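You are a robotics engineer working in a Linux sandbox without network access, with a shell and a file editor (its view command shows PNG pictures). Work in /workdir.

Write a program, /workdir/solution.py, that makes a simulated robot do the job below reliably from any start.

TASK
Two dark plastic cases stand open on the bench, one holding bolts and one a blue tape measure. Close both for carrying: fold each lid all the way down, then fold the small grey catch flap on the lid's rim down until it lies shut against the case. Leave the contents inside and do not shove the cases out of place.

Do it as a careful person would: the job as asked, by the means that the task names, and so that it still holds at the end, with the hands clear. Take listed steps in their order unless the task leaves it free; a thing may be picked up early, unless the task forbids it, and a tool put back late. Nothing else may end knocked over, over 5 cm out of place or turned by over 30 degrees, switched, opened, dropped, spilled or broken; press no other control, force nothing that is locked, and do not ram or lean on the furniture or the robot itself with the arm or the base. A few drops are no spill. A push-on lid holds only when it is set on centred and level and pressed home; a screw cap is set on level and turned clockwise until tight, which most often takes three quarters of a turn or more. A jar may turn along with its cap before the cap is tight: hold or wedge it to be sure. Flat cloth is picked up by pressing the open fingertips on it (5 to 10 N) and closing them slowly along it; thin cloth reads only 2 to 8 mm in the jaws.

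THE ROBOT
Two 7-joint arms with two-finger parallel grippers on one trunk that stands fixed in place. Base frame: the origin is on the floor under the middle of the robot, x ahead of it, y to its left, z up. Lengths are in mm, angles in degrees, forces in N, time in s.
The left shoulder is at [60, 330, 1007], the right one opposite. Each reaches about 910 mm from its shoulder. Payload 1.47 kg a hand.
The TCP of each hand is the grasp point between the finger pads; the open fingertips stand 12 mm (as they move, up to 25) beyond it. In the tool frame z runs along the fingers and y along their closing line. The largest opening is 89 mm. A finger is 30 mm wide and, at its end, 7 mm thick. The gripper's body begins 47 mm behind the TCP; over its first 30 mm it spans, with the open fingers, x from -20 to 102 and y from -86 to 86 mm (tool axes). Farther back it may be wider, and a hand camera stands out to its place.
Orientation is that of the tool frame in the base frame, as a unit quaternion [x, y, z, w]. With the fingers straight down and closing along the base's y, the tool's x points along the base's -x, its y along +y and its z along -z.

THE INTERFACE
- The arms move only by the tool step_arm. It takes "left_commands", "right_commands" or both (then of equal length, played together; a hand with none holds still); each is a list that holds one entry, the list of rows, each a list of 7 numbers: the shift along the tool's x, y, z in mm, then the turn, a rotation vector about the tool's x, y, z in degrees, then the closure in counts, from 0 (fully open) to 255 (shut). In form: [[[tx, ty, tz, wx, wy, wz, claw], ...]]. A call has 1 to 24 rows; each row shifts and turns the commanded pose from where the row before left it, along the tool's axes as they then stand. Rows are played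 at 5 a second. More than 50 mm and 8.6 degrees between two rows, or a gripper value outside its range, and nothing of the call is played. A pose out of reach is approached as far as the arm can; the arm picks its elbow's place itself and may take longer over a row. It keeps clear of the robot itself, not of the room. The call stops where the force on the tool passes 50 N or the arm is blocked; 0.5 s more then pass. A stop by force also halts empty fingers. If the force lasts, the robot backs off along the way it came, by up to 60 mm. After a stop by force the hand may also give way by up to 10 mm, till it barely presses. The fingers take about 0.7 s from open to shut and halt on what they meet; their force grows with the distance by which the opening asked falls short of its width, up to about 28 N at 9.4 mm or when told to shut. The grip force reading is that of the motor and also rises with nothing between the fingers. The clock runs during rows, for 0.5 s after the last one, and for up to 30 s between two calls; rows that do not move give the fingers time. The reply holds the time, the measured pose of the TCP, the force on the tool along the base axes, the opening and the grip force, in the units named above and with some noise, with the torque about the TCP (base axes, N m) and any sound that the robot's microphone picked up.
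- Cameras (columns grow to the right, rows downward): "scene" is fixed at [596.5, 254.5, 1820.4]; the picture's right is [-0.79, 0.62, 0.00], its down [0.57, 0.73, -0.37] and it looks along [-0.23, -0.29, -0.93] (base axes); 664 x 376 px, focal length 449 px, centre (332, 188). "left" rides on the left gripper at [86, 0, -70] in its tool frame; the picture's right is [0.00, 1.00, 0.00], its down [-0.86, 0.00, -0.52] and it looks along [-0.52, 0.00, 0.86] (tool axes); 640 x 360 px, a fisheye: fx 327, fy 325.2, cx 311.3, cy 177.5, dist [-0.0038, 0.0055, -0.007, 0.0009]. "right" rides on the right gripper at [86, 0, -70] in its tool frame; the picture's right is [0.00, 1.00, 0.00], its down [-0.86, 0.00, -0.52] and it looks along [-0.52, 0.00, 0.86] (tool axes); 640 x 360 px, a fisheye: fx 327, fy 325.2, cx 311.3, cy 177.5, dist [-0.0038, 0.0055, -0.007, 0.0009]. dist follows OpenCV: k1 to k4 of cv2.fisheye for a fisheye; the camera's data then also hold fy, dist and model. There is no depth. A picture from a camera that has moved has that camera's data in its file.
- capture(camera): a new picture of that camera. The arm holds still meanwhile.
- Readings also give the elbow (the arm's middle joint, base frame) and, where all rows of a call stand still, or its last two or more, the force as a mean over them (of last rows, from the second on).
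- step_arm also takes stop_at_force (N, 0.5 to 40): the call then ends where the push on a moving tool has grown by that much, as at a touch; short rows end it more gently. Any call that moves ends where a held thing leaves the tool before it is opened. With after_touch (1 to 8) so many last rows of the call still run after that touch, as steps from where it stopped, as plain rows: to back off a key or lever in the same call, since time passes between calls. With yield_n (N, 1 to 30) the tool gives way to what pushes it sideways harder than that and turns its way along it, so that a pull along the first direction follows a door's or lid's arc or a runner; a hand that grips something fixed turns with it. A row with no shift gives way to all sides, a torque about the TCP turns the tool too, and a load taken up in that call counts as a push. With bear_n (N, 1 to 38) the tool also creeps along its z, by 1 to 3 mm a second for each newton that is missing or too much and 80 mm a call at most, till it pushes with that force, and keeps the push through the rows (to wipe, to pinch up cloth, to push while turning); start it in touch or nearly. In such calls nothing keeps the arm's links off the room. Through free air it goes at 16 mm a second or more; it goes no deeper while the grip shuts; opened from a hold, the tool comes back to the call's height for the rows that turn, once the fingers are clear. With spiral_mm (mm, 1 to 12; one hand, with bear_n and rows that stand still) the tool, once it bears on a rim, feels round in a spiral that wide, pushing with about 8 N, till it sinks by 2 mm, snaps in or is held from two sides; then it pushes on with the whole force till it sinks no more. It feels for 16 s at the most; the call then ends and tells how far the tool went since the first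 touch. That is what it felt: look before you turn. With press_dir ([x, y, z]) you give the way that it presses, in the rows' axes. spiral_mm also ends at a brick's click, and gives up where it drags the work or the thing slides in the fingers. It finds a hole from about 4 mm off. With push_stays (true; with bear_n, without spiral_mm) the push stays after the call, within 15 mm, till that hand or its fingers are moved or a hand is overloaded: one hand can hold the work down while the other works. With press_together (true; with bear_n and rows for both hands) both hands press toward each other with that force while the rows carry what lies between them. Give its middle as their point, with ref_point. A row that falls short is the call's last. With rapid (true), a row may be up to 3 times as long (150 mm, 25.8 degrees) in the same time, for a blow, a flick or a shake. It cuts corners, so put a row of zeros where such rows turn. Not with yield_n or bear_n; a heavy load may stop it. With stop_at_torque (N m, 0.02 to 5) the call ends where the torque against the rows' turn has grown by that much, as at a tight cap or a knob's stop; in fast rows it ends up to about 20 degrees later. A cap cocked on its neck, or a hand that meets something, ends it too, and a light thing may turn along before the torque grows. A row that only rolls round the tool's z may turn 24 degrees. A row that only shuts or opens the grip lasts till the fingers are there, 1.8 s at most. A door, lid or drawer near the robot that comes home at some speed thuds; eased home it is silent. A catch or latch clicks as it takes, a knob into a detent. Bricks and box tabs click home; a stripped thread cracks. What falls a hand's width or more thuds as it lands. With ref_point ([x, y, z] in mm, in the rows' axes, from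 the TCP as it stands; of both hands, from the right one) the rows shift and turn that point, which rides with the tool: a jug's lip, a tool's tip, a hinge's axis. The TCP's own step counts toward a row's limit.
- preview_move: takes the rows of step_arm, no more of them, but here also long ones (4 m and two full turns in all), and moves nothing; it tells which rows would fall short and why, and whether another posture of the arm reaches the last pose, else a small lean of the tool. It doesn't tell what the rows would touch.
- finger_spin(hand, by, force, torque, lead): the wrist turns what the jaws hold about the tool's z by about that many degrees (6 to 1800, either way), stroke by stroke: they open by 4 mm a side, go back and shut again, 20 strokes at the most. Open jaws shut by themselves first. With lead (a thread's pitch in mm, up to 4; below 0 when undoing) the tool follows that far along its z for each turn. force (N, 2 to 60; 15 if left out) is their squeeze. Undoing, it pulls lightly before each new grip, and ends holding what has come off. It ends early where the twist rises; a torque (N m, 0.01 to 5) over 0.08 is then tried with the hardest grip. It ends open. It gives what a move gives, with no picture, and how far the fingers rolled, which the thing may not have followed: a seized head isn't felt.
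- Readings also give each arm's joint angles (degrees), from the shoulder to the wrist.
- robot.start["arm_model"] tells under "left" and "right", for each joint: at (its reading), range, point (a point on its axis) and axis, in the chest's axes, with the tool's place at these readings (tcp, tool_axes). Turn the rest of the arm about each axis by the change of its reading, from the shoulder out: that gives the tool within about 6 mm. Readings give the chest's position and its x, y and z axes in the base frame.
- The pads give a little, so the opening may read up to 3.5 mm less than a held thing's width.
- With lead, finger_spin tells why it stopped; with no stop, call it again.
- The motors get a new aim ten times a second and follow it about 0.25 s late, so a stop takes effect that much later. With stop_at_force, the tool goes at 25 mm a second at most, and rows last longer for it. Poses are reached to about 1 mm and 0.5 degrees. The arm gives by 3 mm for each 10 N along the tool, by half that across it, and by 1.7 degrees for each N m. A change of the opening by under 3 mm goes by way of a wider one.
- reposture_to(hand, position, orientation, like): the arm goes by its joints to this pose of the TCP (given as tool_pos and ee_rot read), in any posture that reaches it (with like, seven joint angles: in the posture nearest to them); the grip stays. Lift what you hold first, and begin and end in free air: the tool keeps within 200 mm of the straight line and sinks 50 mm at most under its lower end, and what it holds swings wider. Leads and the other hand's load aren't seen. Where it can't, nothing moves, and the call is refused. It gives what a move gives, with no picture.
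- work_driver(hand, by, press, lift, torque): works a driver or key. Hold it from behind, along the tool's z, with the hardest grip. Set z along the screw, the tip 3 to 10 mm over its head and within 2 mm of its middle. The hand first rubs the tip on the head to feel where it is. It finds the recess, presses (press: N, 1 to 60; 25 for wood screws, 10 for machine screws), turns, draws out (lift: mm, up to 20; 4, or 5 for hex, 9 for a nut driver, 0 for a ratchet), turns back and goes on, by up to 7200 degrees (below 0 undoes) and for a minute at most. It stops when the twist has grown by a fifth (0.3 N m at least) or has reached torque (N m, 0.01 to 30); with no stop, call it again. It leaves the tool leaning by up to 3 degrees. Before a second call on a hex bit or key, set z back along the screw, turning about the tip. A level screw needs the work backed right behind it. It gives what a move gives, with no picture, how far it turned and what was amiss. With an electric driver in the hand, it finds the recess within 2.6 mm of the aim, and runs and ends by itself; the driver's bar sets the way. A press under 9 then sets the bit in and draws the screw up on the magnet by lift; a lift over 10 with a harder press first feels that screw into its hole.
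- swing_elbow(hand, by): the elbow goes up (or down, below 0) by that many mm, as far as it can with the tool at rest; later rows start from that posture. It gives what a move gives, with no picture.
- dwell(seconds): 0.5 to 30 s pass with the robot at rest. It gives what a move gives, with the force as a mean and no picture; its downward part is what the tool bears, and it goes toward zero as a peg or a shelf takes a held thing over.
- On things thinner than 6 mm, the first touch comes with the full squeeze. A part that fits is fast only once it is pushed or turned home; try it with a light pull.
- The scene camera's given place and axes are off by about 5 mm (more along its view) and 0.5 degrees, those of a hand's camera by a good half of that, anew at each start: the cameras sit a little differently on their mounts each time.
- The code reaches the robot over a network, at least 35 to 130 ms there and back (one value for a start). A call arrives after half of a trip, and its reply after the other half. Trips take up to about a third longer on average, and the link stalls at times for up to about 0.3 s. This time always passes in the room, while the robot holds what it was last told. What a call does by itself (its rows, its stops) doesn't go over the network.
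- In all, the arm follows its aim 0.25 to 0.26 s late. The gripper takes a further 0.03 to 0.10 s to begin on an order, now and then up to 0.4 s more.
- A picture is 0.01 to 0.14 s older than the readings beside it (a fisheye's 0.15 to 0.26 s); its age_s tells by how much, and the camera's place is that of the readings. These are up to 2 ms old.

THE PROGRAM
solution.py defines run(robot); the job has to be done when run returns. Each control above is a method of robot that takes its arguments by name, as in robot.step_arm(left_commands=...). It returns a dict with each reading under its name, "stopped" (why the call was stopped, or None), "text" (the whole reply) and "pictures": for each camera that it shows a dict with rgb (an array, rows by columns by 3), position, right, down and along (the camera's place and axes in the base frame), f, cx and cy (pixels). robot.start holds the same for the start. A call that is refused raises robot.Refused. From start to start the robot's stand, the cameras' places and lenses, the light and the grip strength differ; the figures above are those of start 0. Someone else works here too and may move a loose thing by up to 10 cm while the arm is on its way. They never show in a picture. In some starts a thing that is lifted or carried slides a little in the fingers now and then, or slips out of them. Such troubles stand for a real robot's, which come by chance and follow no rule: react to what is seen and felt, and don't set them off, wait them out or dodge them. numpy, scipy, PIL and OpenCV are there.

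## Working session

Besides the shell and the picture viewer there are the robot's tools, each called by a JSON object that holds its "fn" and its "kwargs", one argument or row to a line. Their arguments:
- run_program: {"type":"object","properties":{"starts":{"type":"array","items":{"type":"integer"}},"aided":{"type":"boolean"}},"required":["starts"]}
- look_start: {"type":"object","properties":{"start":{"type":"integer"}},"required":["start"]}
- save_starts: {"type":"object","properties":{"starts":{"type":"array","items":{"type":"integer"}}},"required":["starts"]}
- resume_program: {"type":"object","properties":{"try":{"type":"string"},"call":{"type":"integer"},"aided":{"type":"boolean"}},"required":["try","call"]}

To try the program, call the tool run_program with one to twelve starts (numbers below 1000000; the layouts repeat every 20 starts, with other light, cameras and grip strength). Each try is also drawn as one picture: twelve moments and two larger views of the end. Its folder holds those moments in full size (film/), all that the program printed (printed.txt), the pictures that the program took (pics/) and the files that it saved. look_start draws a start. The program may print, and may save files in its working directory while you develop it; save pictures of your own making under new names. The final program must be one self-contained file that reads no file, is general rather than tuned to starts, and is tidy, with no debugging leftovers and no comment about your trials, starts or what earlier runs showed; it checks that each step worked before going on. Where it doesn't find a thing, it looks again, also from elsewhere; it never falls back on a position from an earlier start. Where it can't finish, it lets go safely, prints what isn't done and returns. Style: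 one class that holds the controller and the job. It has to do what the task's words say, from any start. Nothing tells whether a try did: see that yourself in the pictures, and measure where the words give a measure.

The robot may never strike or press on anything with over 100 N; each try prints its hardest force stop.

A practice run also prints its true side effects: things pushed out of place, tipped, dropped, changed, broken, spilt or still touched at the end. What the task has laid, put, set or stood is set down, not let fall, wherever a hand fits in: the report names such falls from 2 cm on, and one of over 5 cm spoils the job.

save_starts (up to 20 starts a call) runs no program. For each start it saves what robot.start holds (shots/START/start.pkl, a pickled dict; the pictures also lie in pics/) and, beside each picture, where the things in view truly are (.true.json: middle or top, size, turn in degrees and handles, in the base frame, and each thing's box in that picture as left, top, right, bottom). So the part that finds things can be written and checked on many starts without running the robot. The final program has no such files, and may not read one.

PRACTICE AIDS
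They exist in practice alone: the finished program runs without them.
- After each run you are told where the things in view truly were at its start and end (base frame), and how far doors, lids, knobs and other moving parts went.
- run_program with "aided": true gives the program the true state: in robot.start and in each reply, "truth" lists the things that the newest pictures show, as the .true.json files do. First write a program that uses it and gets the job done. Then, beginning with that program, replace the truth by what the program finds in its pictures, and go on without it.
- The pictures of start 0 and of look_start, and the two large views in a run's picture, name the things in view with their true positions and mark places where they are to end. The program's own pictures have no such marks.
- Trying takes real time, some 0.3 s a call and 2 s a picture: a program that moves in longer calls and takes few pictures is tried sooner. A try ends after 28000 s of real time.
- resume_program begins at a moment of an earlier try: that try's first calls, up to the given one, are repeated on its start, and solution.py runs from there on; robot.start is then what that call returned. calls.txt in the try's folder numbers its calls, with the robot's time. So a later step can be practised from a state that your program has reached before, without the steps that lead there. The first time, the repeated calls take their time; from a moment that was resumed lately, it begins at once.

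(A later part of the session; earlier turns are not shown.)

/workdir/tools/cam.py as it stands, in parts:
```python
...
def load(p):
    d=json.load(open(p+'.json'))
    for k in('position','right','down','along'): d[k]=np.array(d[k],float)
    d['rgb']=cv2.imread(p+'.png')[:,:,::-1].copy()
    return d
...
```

```bash
cd /workdir; cat > tools/vis.py <<'E'
from dataclasses import dataclass, replace

import cv2
import numpy as np
from scipy.spatial.transform import Rotation

X, Y, Z = np.eye(3)
BENCH = 900.0
DEPTH = 122.0
FLAP_PIVOT = np.array([-125.0, 0.0, 7.0])
SIZES = {"bolt case": (160.0, 30.0, 16.0), "tape measure case": (140.0, 53.0, 29.0)}
G = dict(hx=147.5, hy=35.0, hz=10.0, hr=3.5, rb=4.0, rt=5.0, rc=8.0, wall=2.5, l0=72.0, l1=94.0, lw=0.35, back=2.0, front=122.0,
         fx0=-20.0, fx1=2.0, fz0=2.5, fz1=5.0, lip=10.0, hook=-3.0, fw=11.0, tip=12.5, fo=44.4, ft=7.0, fh=15.0, dh=0.0, dT=0.0, dW=0.0)


def turn(axis, degrees):
    return Rotation.from_rotvec(axis * degrees, degrees=True).as_matrix()


@dataclass
class Case:
    name: str
    x: float
    y: float
    z: float
    yaw: float
    lid: float = 0.0
    flap: float = 90.0


class Vision:
    def __init__(self):
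        self.models = {name: self.case_edges(*size) for name, size in SIZES.items()}
        self.fingers = self.finger_edges()

    @staticmethod
    def sample(lines):
        rows = []
        for part, a, b, n1, n2, radius, sign, drawn in lines:
            a, b = np.array(a, float), np.array(b, float)
            length = np.linalg.norm(b - a)
            count = max(2, int(length / (2.0 if part in ("flap", "hand") else 4.0)))
            for s in (np.arange(count) + 0.5) / count:
                rows.append((part, a + s * (b - a), (b - a) / length, n1, n2, radius, sign, drawn))
        keys = "part", "point", "tangent", "n1", "n2", "radius", "sign", "drawn"
        return {key: np.array(column) for key, column in zip(keys, zip(*rows))}

    @staticmethod
    def box_lines(part, low, high, sign, corner=0.0, under=0.0, over=0.0):
        lines = []
        for along in range(3):
            i, j = [k for k in range(3) if k != along]
            for si in (-1, 1):
                for sj in (-1, 1):
                    radius = corner if along == 2 else (under if sj < 0 else over)
                    a, b = np.array(low, float), np.array(high, float)
                    for k, s in ((i, si), (j, sj)):
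                        a[k] = b[k] = low[k] + radius if s < 0 else high[k] - radius
                    a[along] += under if along == 2 else corner
                    b[along] -= over if along == 2 else corner
                    lines.append((part, a, b, si * np.eye(3)[i], sj * np.eye(3)[j], radius, sign, False))
        return lines

    @staticmethod
    def panel_lines(part, x0, x1, half, z, face, sign, trim):
        lines = []
        for s, x in ((-1, x0), (1, x1)):
            lines.append((part, (x, trim - half, z), (x, half - trim, z), face, s * X, 0.0, sign, True))
            lines.append((part, (x0 + trim, s * half, z), (x1 - trim, s * half, z), face, s * Y, 0.0, sign, True))
        return lines

    def case_edges(self, width, tray, lid):
        g = G
        half = width / 2 + g['dW']; tray += g['dh']; lid += g['dT']
        F, B = -g['front'], -g['back']
        boxes = [("tray", (F, -half, 0), (B, half, tray)), ("lid", (F, -half, 0), (B, half, lid)),
                 ("flap", (g['fx0'], -g['fw'], g['fz0']), (g['fx1'], g['fw'], g['fz1'])),
                 ("flap", (g['fx0'], -g['fw'], g['hook']), (g['fx0'] + 2.5, g['fw'], g['lip']))]
        lines = self.box_lines(*boxes[0], 1, corner=g['rc'], under=g['rb'])
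        lines += self.box_lines(*boxes[1], 0, corner=g['rc'], over=g['rt'])
        lines += self.box_lines(*boxes[2], 0) + self.box_lines(*boxes[3], 0)
        w = g['wall']
        lines += self.panel_lines("tray", F + w, B - w, half - w, tray, Z, 1, 8)
        lines += self.panel_lines("lid", F + w, B - w, half - w, 0, -Z, 1, 8)
        lines += self.panel_lines("lid", -g['l1'], -g['l0'], g['lw'] * width, lid, Z, -1, 1)
        hx, hy, hz, hr = g['hx'], g['hy'], g['hz'], g['hr']
        for s in (-1, 1):
            lines.append(("handle", (-hx, 8 - hy, hz), (-hx, hy - 8, hz), s * X, s * X, hr, 1, False))
            for y in (-hy, hy):
                lines.append(("handle", (8 - hx, y, hz), (-DEPTH - 3, y, hz), s * Y, s * Y, hr, 1, False))
        return {**self.sample(lines), "boxes": boxes}

    def finger_edges(self):
        g = G
        lines = []
        for y0, y1 in ((-g['fo'] - g['ft'], -g['fo']), (g['fo'], g['fo'] + g['ft'])):
            for line in self.box_lines("hand", (-g['fh'], y0, g['tip'] - 14), (g['fh'], y1, g['tip']), 1):
                if line[4][2] >= 0:
                    lines.append(line)
        return {**self.sample(lines), "boxes": []}

    @staticmethod
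    def frames(case):
        tray = turn(Z, case.yaw), np.array([case.x, case.y, case.z])
        lid = tray[0] @ turn(Y, case.lid), tray[1] + SIZES[case.name][1] * Z
        flap = lid[0] @ turn(Y, case.flap - 90), lid[1] + lid[0] @ FLAP_PIVOT
        return {"tray": tray, "handle": tray, "lid": lid, "flap": flap}

    @staticmethod
    def project(view, points):
        x, y, z = np.moveaxis((points - view["eye"]) @ view["axes"], -1, 0)
        r = np.hypot(x, y) + 1e-9
        t = np.arctan2(r, z)
        bent = t * np.polyval([*view["dist"][::-1], 1.0], t * t) / r
        return np.stack([view["cx"] + view["f"] * bent * x, view["cy"] + view["fy"] * bent * y], -1)

    @staticmethod
    def place(frames, parts, local, shift=1.0):
        world = np.zeros_like(local)
        for part, (axes, origin) in frames.items():
            world[parts == part] = local[parts == part] @ axes.T + shift * origin
        return world

    @staticmethod
    def hidden(eye, points, frame, low, high):
        axes, origin = frame
        start, end = (points - origin) @ axes, (eye - origin) @ axes
        a, b = (np.array([low, high])[:, None] - start) / (end - start + 1e-9)
        return np.maximum(np.minimum(a, b).max(1), 0) < np.minimum(np.maximum(a, b).min(1), 1)

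    def outline(self, view, model, frames, only=None):
        parts = model["part"]
        point = self.place(frames, parts, model["point"])
        tangent, n1, n2 = (self.place(frames, parts, model[key], 0.0) for key in ("tangent", "n1", "n2"))
        ray = point - view["eye"]
        ray /= np.linalg.norm(ray, axis=1, keepdims=True)
        out = np.cross(tangent, ray)
        spread = np.linalg.norm(out, axis=1)
        out /= spread[:, None] + 1e-9
        out *= np.sign((out * np.where(model["drawn"][:, None], n2, n1 + n2)).sum(1))[:, None]
        seen = np.where(model["drawn"], (ray * n1).sum(1) < -0.2, ((out * n1).sum(1) >= 0) & ((out * n2).sum(1) >= 0))
        seen &= spread > 0.2
        if only:
            seen &= np.isin(parts, only)
        point = point + model["radius"][:, None] * out
        for part, low, high in model["boxes"]:
            grow = -0.3 if part == "flap" else 0.3
            behind = self.hidden(view["eye"], point, frames[part], np.subtract(low, grow), np.add(high, grow))
            seen &= ~behind | ((parts == part) & (part != "flap"))
        if model["boxes"]:
            for s in (-1, 1):
                for y0, y1, z in ((42, 55, 15), (38, 90, -8)):
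                    ys = sorted((s * y0, s * y1))
                    seen &= ~self.hidden(view["eye"], point, view["tool"], (-17, ys[0], -60), (17, ys[1], z))
        pixel = self.project(view, point)
        height, width = view["grey"].shape
        seen &= (pixel > 4).all(1) & (pixel < (width - 5, height - 5)).all(1)
        point, pixel, parts = point[seen], pixel[seen], parts[seen]
        run = self.project(view, point + 0.1 * tangent[seen]) - pixel
        normal = run[:, ::-1] * (1, -1) / np.linalg.norm(run, axis=1, keepdims=True)
        normal *= np.sign((normal * (self.project(view, point + 0.1 * out[seen]) - pixel)).sum(1))[:, None]
        local = np.zeros_like(point)
        for part, (axes, origin) in frames.items():
            local[parts == part] = (point[parts == part] - origin) @ axes
        return dict(part=parts, local=local, pixel=pixel, normal=normal, sign=model["sign"][seen], index=np.flatnonzero(seen))

    @staticmethod
    def match(view, edges, reach):
        """Offset of the likeliest picture edge along each normal, and how clear it is (0 to 1)."""
        if not len(edges["pixel"]):
            return np.zeros(0), np.zeros(0)
        steps = np.arange(-reach - 1, reach + 1.01, 0.5)
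        normal = edges["normal"][:, None]
        spots = (edges["pixel"][:, None] + steps[:, None] * normal).astype(np.float32)
        slope = cv2.remap(view["slope"], spots, None, cv2.INTER_CUBIC, borderMode=cv2.BORDER_REPLICATE)
        level = cv2.remap(view["level"], spots, None, cv2.INTER_LINEAR, borderMode=cv2.BORDER_REPLICATE)
        across = (slope * normal).sum(2)
        aligned = np.abs(across) > 0.85 * np.linalg.norm(slope, axis=2)
        across = np.where(edges["sign"][:, None] == 0, np.abs(across), edges["sign"][:, None] * across)
        before, here, after = across[:, :-2], across[:, 1:-1], across[:, 2:]
        peak = (here > before) & (here >= after) & (here > 0) & aligned[:, 1:-1]
        contrast = np.where(peak, here / level[:, 1:-1], 0.0)
        clear = contrast ** 2 / (contrast ** 2 + 0.025 ** 2)
        offset = steps[1:-1] + 0.25 * (after - before) / np.where(peak, 2 * here - before - after, np.inf)
        best = np.arange(len(clear)), np.argmax(clear * np.exp(-(offset / reach) ** 2), 1)
        return offset[best], clear[best]

    def agreement(self, view, edges, slack=1.2):
        offset, clear = self.match(view, edges, 2 * slack)
        return clear * np.exp(-0.5 * (offset / slack) ** 2)

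    def solve(self, view, model, setup, values, spread, reaches, only=None):
        """Robust fit of values; setup(values) gives the view and the parts' frames."""
        first = values = np.array(values, float)
        for reach in reaches:
            seen, frames = setup(values)
            edges = self.outline(seen, model, frames, only)
            if len(edges["pixel"]) < 10:
                break
            offset, clear = self.match(view, edges, reach)
            slopes = []
            for step in 0.01 * np.eye(len(values)):
                seen, frames = setup(values + step)
                moved = self.project(seen, self.place(frames, edges["part"], edges["local"])) - edges["pixel"]
                slopes.append((moved * edges["normal"]).sum(1) / 0.01)
            slopes, change = np.array(slopes), np.zeros(len(values))
            prior = 1.0 / np.square(spread)
            for scale in np.geomspace(reach, max(0.6, reach / 5), 5):
                weight = clear / (1 + ((offset - change @ slopes) / scale) ** 2) ** 2
                change = np.linalg.solve((slopes * weight) @ slopes.T + np.diag(prior),
                                         (slopes * weight) @ offset + prior * (first - values))
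            values = values + change
        return values

    @staticmethod
    def mounted(view, mount):
        axes, origin = view["tool"]
        lean = Rotation.from_rotvec(axes @ mount[3:], degrees=True).as_matrix()
        return {**view, "eye": view["position"] + axes @ mount[:3],
                "axes": lean @ np.column_stack([view["right"], view["down"], view["along"]])}

    def view_of(self, picture):
        grey = np.asarray(picture["rgb"], np.float32).mean(2)
        soft = cv2.GaussianBlur(grey, (0, 0), 0.9)
        axes = np.column_stack([picture["right"], picture["down"], picture["along"]])
        lean = np.radians(31.13)
        tool = axes @ np.array([[0, 1, 0], [-np.cos(lean), 0, -np.sin(lean)], [-np.sin(lean), 0, np.cos(lean)]])
        view = {**picture, "grey": grey, "slope": np.dstack(np.gradient(soft)[::-1]), "level": cv2.GaussianBlur(grey, (0, 0), 2) + 8,
                "tool": (tool, picture["position"] - tool @ (86, 0, -70))}
        return self.mounted(view, np.zeros(6))

    def calibrate(self, view):
        def setup(mount):
            return self.mounted(view, mount), {"hand": view["tool"]}
        mount = self.solve(view, self.fingers, setup, np.zeros(6), [3, 3, 3, 0.1, 0.1, 0.3], (16, 12, 8, 4, 3, 2))
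        return mount, self.agreement(view, self.outline(setup(mount)[0], self.fingers, setup(mount)[1])).mean()

    def refine(self, view, case, spreads, reaches, only=None):
        def changed(values):
            return replace(case, **dict(zip(spreads, values)))
        return changed(self.solve(view, self.models[case.name], lambda values: (view, self.frames(changed(values))),
                                  [getattr(case, key) for key in spreads], list(spreads.values()), reaches, only))

    def support(self, view, case, only=None, slack=1.2):
        return self.agreement(view, self.outline(view, self.models[case.name], self.frames(case), only), slack)
E
cat > tools/ds.py <<'E'
import sys,glob,pickle,numpy as np,cv2
sys.path.insert(0,'tools')
NAME={'cable case':'bolt case','sensor case':'tape measure case'}
def truth_case(V,tr,n):
    t=tr[n+' lid'];c=tr[n+' catch'];ax=t['axis'];nm=NAME[n]
    return V.Case(nm,t['pivot'][0],t['pivot'][1],900.,float(np.degrees(np.arctan2(-ax[0],ax[1]))),t['now'],c['now'])
def draw(vis,view,edges_list,sc=2):
    im=(255*(view['rgb'][:,:,::-1]/255.)**0.6).astype(np.uint8); im=cv2.resize(im,None,fx=sc,fy=sc,interpolation=cv2.INTER_CUBIC)
    for e in edges_list:
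        a=vis.agreement(view,e)
        for p,q in zip(e['pixel'],a): cv2.circle(im,tuple(np.round(((p+.5)*sc-.5)*16).astype(int)),16,(0,int(255*min(1,q*1.5)),int(255*min(1,(1-q)*1.5))),-1,cv2.LINE_AA,4)
    return im
E
cat > tools/t4.py <<'E'
from ds import *
import vis as V
np.set_printoptions(precision=2,suppress=True,linewidth=200)
v=V.Vision()
for s in (1,2,3,4):
    D=pickle.load(open(f'runs/007_start{s}/data.pkl','rb'))
    for h in('left','right'):
        for d in D:
            if d['cam']==h and d['r'][h+'_width']>85:
                w=v.view_of(d['pic']); m,q=v.calibrate(w)
                if s<3: print(s,h,d['tag'][:22].ljust(22),m,round(q,2), w['tool'][1]-d['r'][h+'_tool_pos'])
ims=[]
D=pickle.load(open(f'runs/007_start2/data.pkl','rb'))
for d in D:
    if d['tag'].endswith(('hover open','shut open','front')):
        w=v.view_of(d['pic']); m,q=v.calibrate(w); w=v.mounted(w,m)
        c=truth_case(V,d['truth'],' '.join(d['tag'].split()[:2]))
        ims.append(draw(v,w,[v.outline(w,v.fingers,{'hand':w['tool']}),v.outline(w,v.models[c.name],v.frames(c))],2)[:,250:1030])
cv2.imwrite('viz/a.png',np.vstack([np.hstack(ims[:3]),np.hstack(ims[3:])]))
E
python3 tools/t4.py
```

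```text
1 left start                  [ 2.16  0.68  5.03 -0.01  0.02 -0.  ] 0.59 [-0.9   0.29 -0.6 ]
1 left cable case front       [-4.59  0.83  5.08 -0.01  0.    0.12] 0.81 [-0.71  0.31 -0.32]
1 left cable case hover open  [-4.6   1.07  5.13 -0.01 -0.01  0.26] 0.8 [-0.9  -0.14 -0.66]
1 left cable case shut open   [ 2.28  0.66  4.8  -0.02  0.02  0.02] 0.56 [-0.63 -0.24 -0.6 ]
1 left cable case park        [-4.58  0.98  4.99 -0.01 -0.    0.19] 0.85 [-0.56 -0.05 -0.45]
1 right start                  [ 1.03  0.92  1.49  0.    0.01 -0.04] 0.8 [-0.08 -0.99  0.02]
1 right sensor case front      [ 0.95  0.27  1.35 -0.06  0.04 -0.37] 0.84 [ 0.3  -0.92  0.19]
1 right sensor case hover open [ 1.05  0.98  1.48 -0.01  0.01 -0.  ] 0.75 [ 0.61 -0.83 -0.15]
1 right sensor case shut open  [ 1.17  0.69  1.21 -0.04  0.02 -0.13] 0.81 [ 0.71 -0.93 -0.22]
1 right sensor case park       [ 1.02  0.79  1.39 -0.01  0.01 -0.09] 0.77 [ 0.01 -0.56  0.13]
2 left start                  [ 0.78  0.66  0.1  -0.01 -0.01  0.22] 0.7 [-0.69 -0.5  -0.7 ]
2 left cable case front       [-0.93 -0.86  1.93 -0.    0.01 -0.12] 0.79 [-0.83 -0.63 -0.54]
2 left cable case hover open  [-0.94 -0.82  1.97 -0.    0.01 -0.09] 0.81 [-0.59 -0.45 -0.7 ]
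2 left cable case shut open   [-0.8  -0.62  1.72  0.01 -0.    0.02] 0.76 [-0.57 -0.79 -0.65]
2 left cable case park        [-1.05 -0.86  1.99 -0.    0.01 -0.13] 0.75 [-0.72 -0.88 -0.83]
2 right start                  [-3.47  0.5   3.7  -0.    0.01 -0.12] 0.77 [ 0.89 -0.18 -0.24]
2 right sensor case front      [-3.49  0.37  3.65  0.    0.01 -0.18] 0.86 [ 0.86 -0.19 -0.47]
2 right sensor case hover open [-3.47  0.66  4.13  0.02 -0.   -0.03] 0.8 [ 1.23 -0.   -0.03]
2 right sensor case shut open  [-3.36  0.55  3.32 -0.    0.01 -0.09] 0.83 [ 0.8  -0.04 -0.42]
2 right sensor case park       [-3.43  0.58  3.53  0.01  0.   -0.07] 0.85 [ 0.97  0.09 -0.3 ]
```

View /workdir/viz/a.png

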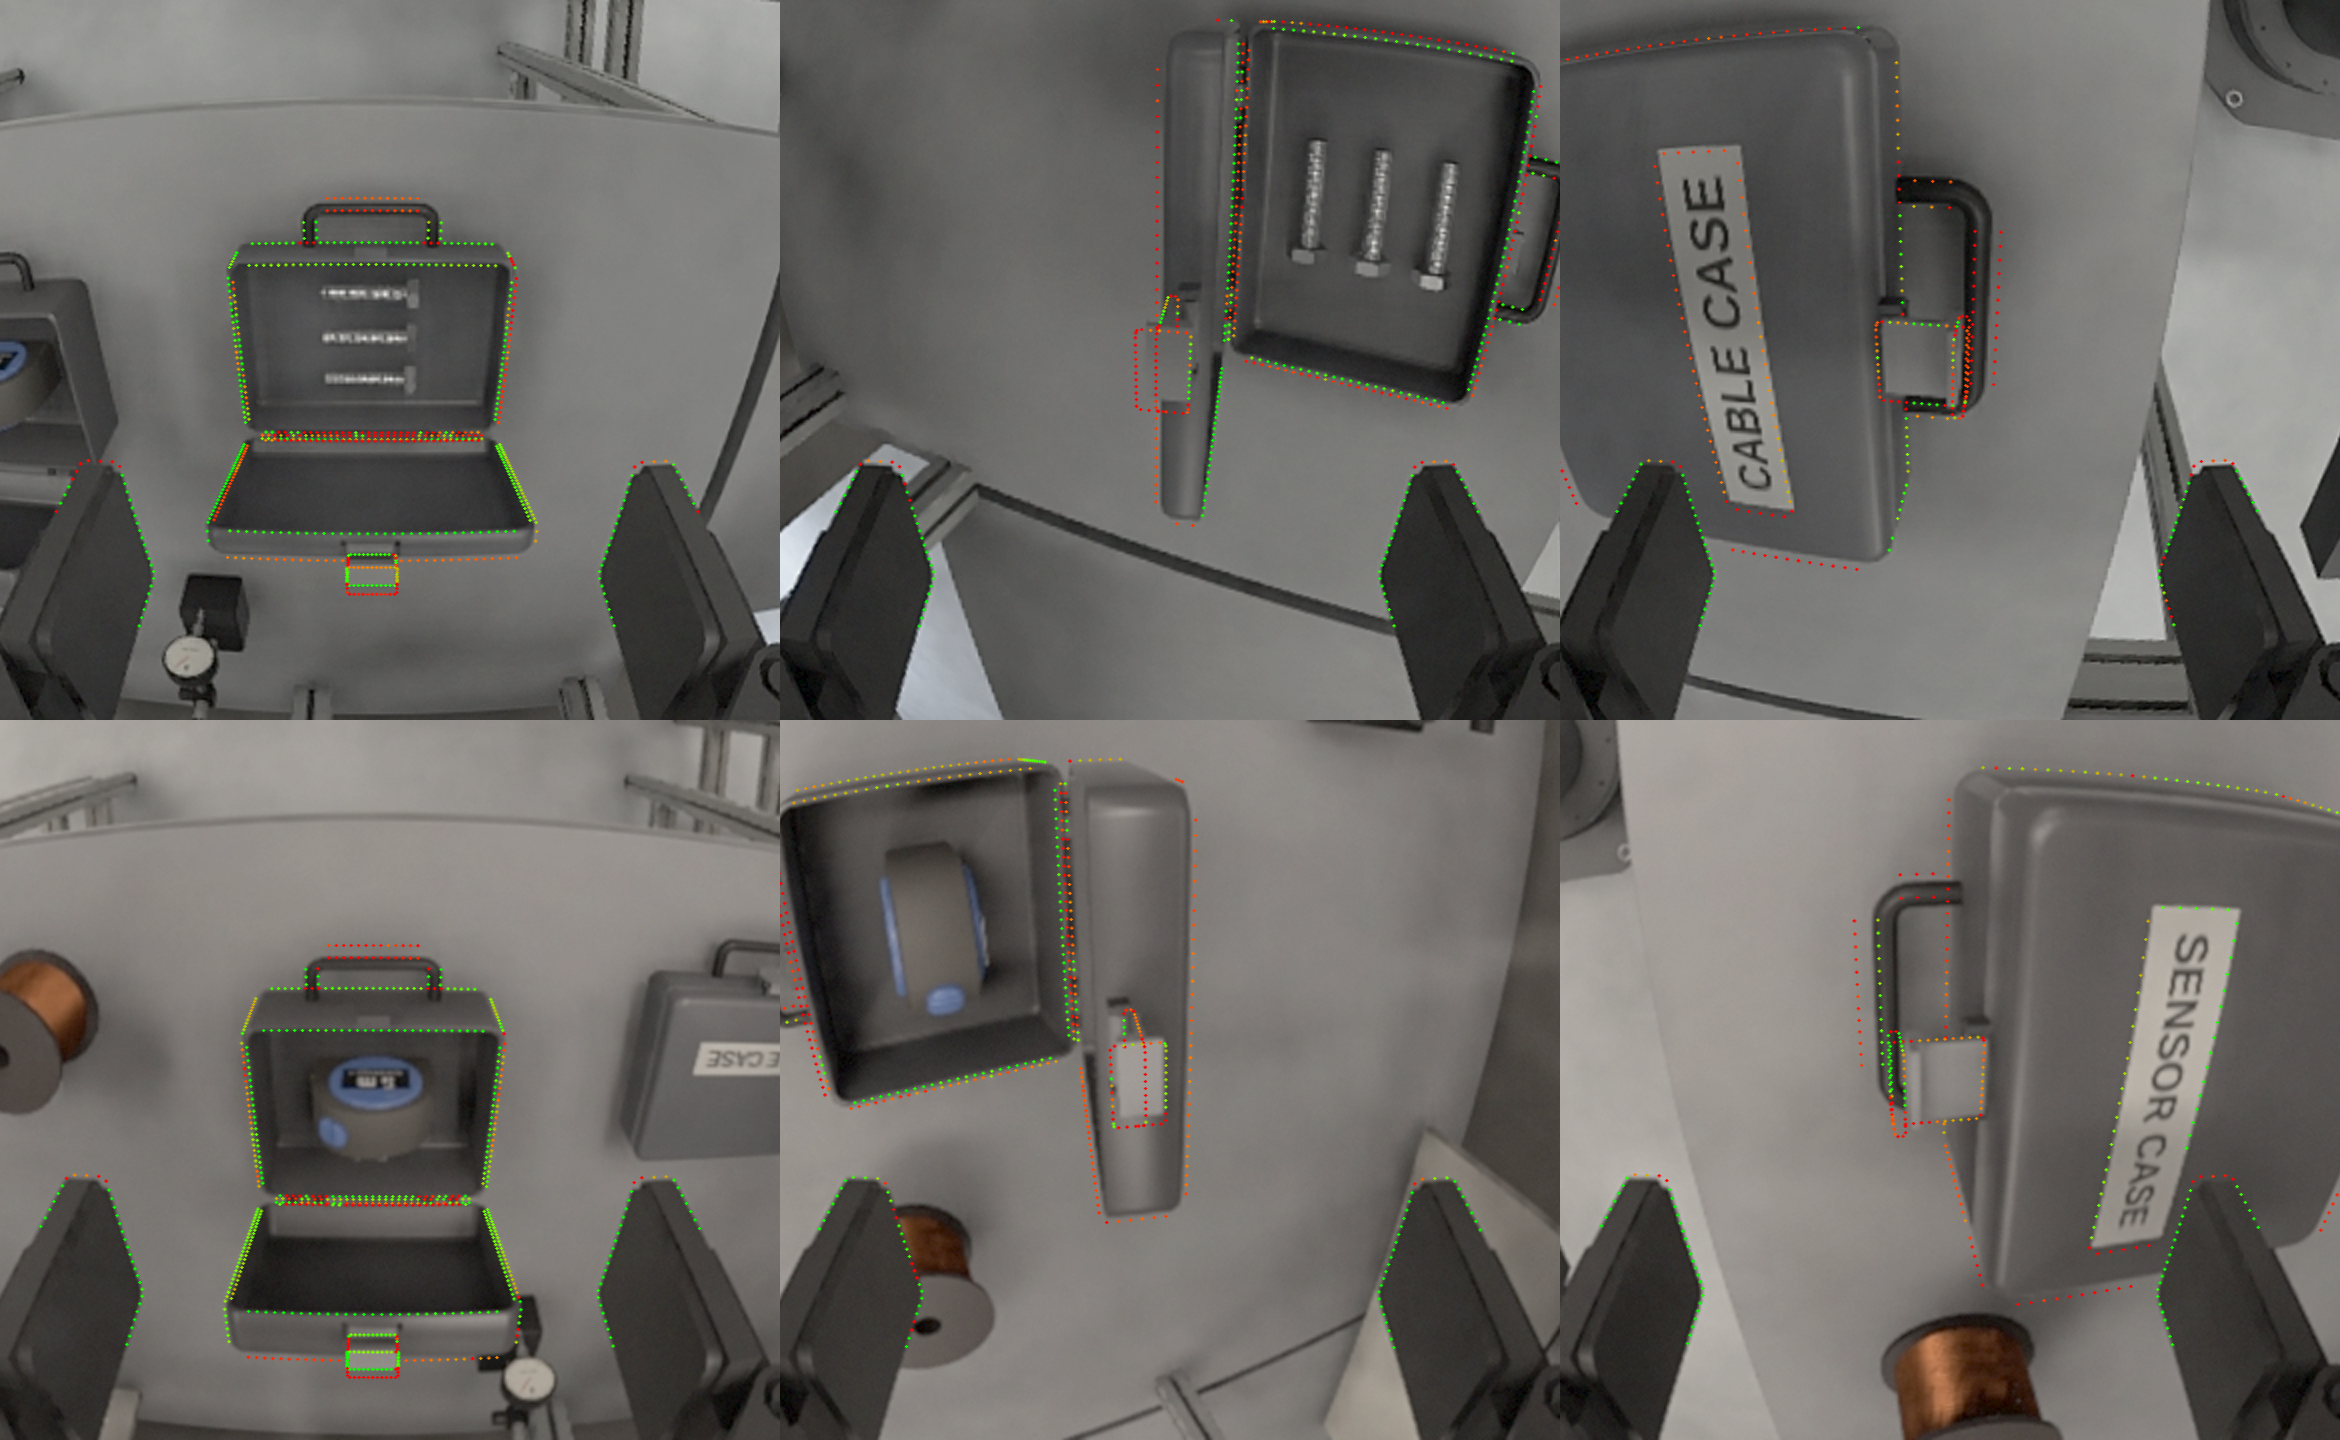

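```bash
cd /workdir; python3 - <<'E'
s=open('tools/vis.py').read()
s=s.replace("""        g = G
        half = width""","""        g = {**G, **{k[:-1]: v for k, v in G.items() if k[-1] == ('A' if width > 150 else 'B')}}
        half = width""")
s=s.replace("dh=0.0, dT=0.0, dW=0.0)","dhA=0.0, dTA=0.0, dWA=0.0, dhB=0.0, dTB=0.0, dWB=0.0, hzA=12.0, hzB=18.0, l0A=72.0,l0B=72.0, l1A=94.0,l1B=94.0, fo2=44.4, lz=0.0)")
s=s.replace("int(length / (2.0 if part in (\"flap\", \"hand\") else 4.0)))","int(0.37 + length / (2.0 if part in (\"flap\", \"hand\") else 4.0)))")
s=s.replace("def view_of(self, picture):","def view_of(self, picture, tool):")
a=s.index('        axes = np.column_stack([picture'); b=s.index('        view = {**picture')
s=s[:a]+s[b:]
s=s.replace('"tool": (tool, picture["position"] - tool @ (86, 0, -70))}','"tool": tool}')
s=s.replace('("lid", (F, -half, 0), (B, half, lid))','("lid", (F, -half, g["lz"]), (B, half, lid))').replace('half - w, 0, -Z, 1, 8)','half - w, g["lz"], -Z, 1, 8)')
s=s.replace("""        mount = self.solve(view, self.fingers, setup, np.zeros(6), [3, 3, 3, 0.1, 0.1, 0.3], (16, 12, 8, 4, 3, 2))
        return mount, self.agreement(view, self.outline(setup(mount)[0], self.fingers, setup(mount)[1])).mean()""",
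"""        def quality(mount, slack):
            seen, frames = setup(mount)
            return self.agreement(view, self.outline(seen, self.fingers, frames), slack).mean()
        grid = [np.array([x, y, z, 0, 0, 0.0]) for x in range(-8, 9, 2) for y in range(-6, 7, 2) for z in range(-8, 9, 2)]
        grid.sort(key=lambda mount: -quality(mount, 2.5))
        fits = [self.solve(view, self.fingers, setup, mount, [3, 3, 3, 0.1, 0.1, 0.3], (6, 4, 3, 2)) for mount in grid[:5]]
        mount = max(fits, key=lambda mount: quality(mount, 1.2))
        return mount, quality(mount, 1.2)""")
open('tools/vis.py','w').write(s)
E
cat >> tools/ds.py <<'E'
from scipy.spatial.transform import Rotation
def vw(v,d):
    h=d['cam']; return v.view_of(d['pic'],(Rotation.from_quat(d['r'][h+'_ee_rot']).as_matrix(),np.array(d['r'][h+'_tool_pos'],float)))
E
cat > tools/ba.py <<'E'
from ds import *
import vis as V, json
from dataclasses import replace
np.set_printoptions(precision=2,suppress=True,linewidth=200)
v=V.Vision()
keys=[k for k in V.G if k not in('hz','l0','l1','fo2','fh')]
items=[];mounts={};slides=[]
for s in range(1,13):
    D=pickle.load(open(f'runs/007_start{s}/data.pkl','rb'))
    for d in D:
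        h=d['cam'];w=vw(v,d); w.pop('rgb')
        if d['tag'].endswith('front'): mounts[s,h]=v.calibrate(w)[0]
        n='cable case' if h=='left' else 'sensor case'
        if d['tag'].endswith('park'): continue
        op=d['r'][h+'_width']>85
        items.append(dict(k=(s,h),w=w,c=truth_case(V,d['truth'],n),open=op,tag=d['tag']))
mk=list(mounts)
def pix(view,model,frames,idx,out):
    return v.project(view,v.place(frames,model['part'][idx],model['point'][idx])+model['radius'][idx,None]*out)
def outs(view,model,frames,e):
    idx=e['index'];p=v.place(frames,model['part'][idx],model['point'][idx]);q=v.place(frames,e['part'],e['local'])
    return (q-p)/np.maximum(model['radius'][idx,None],1e-6)
G0=dict(V.G)
for it,reach in enumerate((10,8,8,6,5,4,3,3,2,2)):
    v=V.Vision(); vs=[]
    for k in keys:
        V.G[k]+=.002; vs.append(V.Vision()); V.G[k]-=.002
    n=len(keys)+6*len(mk); A=np.zeros((n,n));b=np.zeros(n);sup=[]
    for I in items:
        m=mounts[I['k']];w=v.mounted(I['w'],m);j=len(keys)+6*mk.index(I['k'])
        for which in (['case','hand'] if I['open'] else ['case']):
            get=(lambda u:u.models[I['c'].name]) if which=='case' else (lambda u:u.fingers)
            fr=v.frames(I['c']) if which=='case' else {'hand':w['tool']}
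            e=v.outline(w,get(v),fr);o=outs(w,get(v),fr,e);off,cl=v.match(w,e,reach)
            J=[]
            for u in vs:
                J.append(((pix(w,get(u),fr,e['index'],o)-e['pixel'])*e['normal']).sum(1)/.002 if len(get(u)['part'])==len(get(v)['part']) else 0*off)
            for st in .002*np.eye(6): J.append(((pix(v.mounted(I['w'],m+st),get(v),fr,e['index'],o)-e['pixel'])*e['normal']).sum(1)/.002)
            J=np.array(J);wt=cl/(1+(off/(reach/2.))**2)**2
            ix=np.r_[np.arange(len(keys)),j+np.arange(6)]
            A[np.ix_(ix,ix)]+=(J*wt)@J.T;b[ix]+=(J*wt)@off
            sup.append(v.agreement(w,e).mean())
    pr=np.r_[np.ones(len(keys))*.3,np.tile([.1,.1,.1,10,10,10],len(mk))]
    cur=np.r_[[V.G[k]-G0[k] for k in keys],np.concatenate([mounts[k] for k in mk])]
    dx=np.linalg.solve(A+np.diag(pr),b-pr*cur)
    for i,k in enumerate(keys): V.G[k]+=dx[i]
    for i,k in enumerate(mk): mounts[k]=mounts[k]+dx[len(keys)+6*i:][:6]
    print(it,round(np.mean(sup),3),flush=True)
print({k:round(float(x),2) for k,x in V.G.items()})
M=np.array(list(mounts.values()));print('mount mean',M.mean(0),'sd',M.std(0),'max',np.abs(M).max(0))
pickle.dump((V.G,mounts),open('viz/ba.pkl','wb'))
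E
time python3 tools/ba.py
```

```text
0 0.442
1 0.549
2 0.58
3 0.603
4 0.62
5 0.624
6 0.628
7 0.624
8 0.626
9 0.631
{'hx': 144.41, 'hy': 35.32, 'hz': 10.0, 'hr': 3.74, 'rb': 0.31, 'rt': 5.65, 'rc': 6.68, 'wall': 0.3, 'l0': 72.0, 'l1': 94.0, 'lw': 0.35, 'back': 0.06, 'front': 121.23, 'fx0': -20.87, 'fx1': 1.89, 'fz0': 3.71, 'fz1': 5.25, 'lip': 8.19, 'hook': -2.92, 'fw': 10.57, 'tip': 9.87, 'fo': 44.9, 'ft': 7.51, 'fh': 15.0, 'dhA': 0.21, 'dTA': -0.83, 'dWA': -0.99, 'dhB': -4.44, 'dTB': -1.54, 'dWB': 0.26, 'hzA': 9.74, 'hzB': 18.4, 'l0A': 70.17, 'l0B': 69.94, 'l1A': 92.59, 'l1B': 92.42, 'fo2': 44.4, 'lz': 0.18}
mount mean [-0.11 -0.69 -1.98 -0.12  0.15 -0.08] sd [1.8  1.88 2.17 0.18 0.21 0.21] max [3.65 5.35 6.71 0.44 0.65 0.55]
real	0m32.554s
user	0m51.620s
sys	0m0.672s
```

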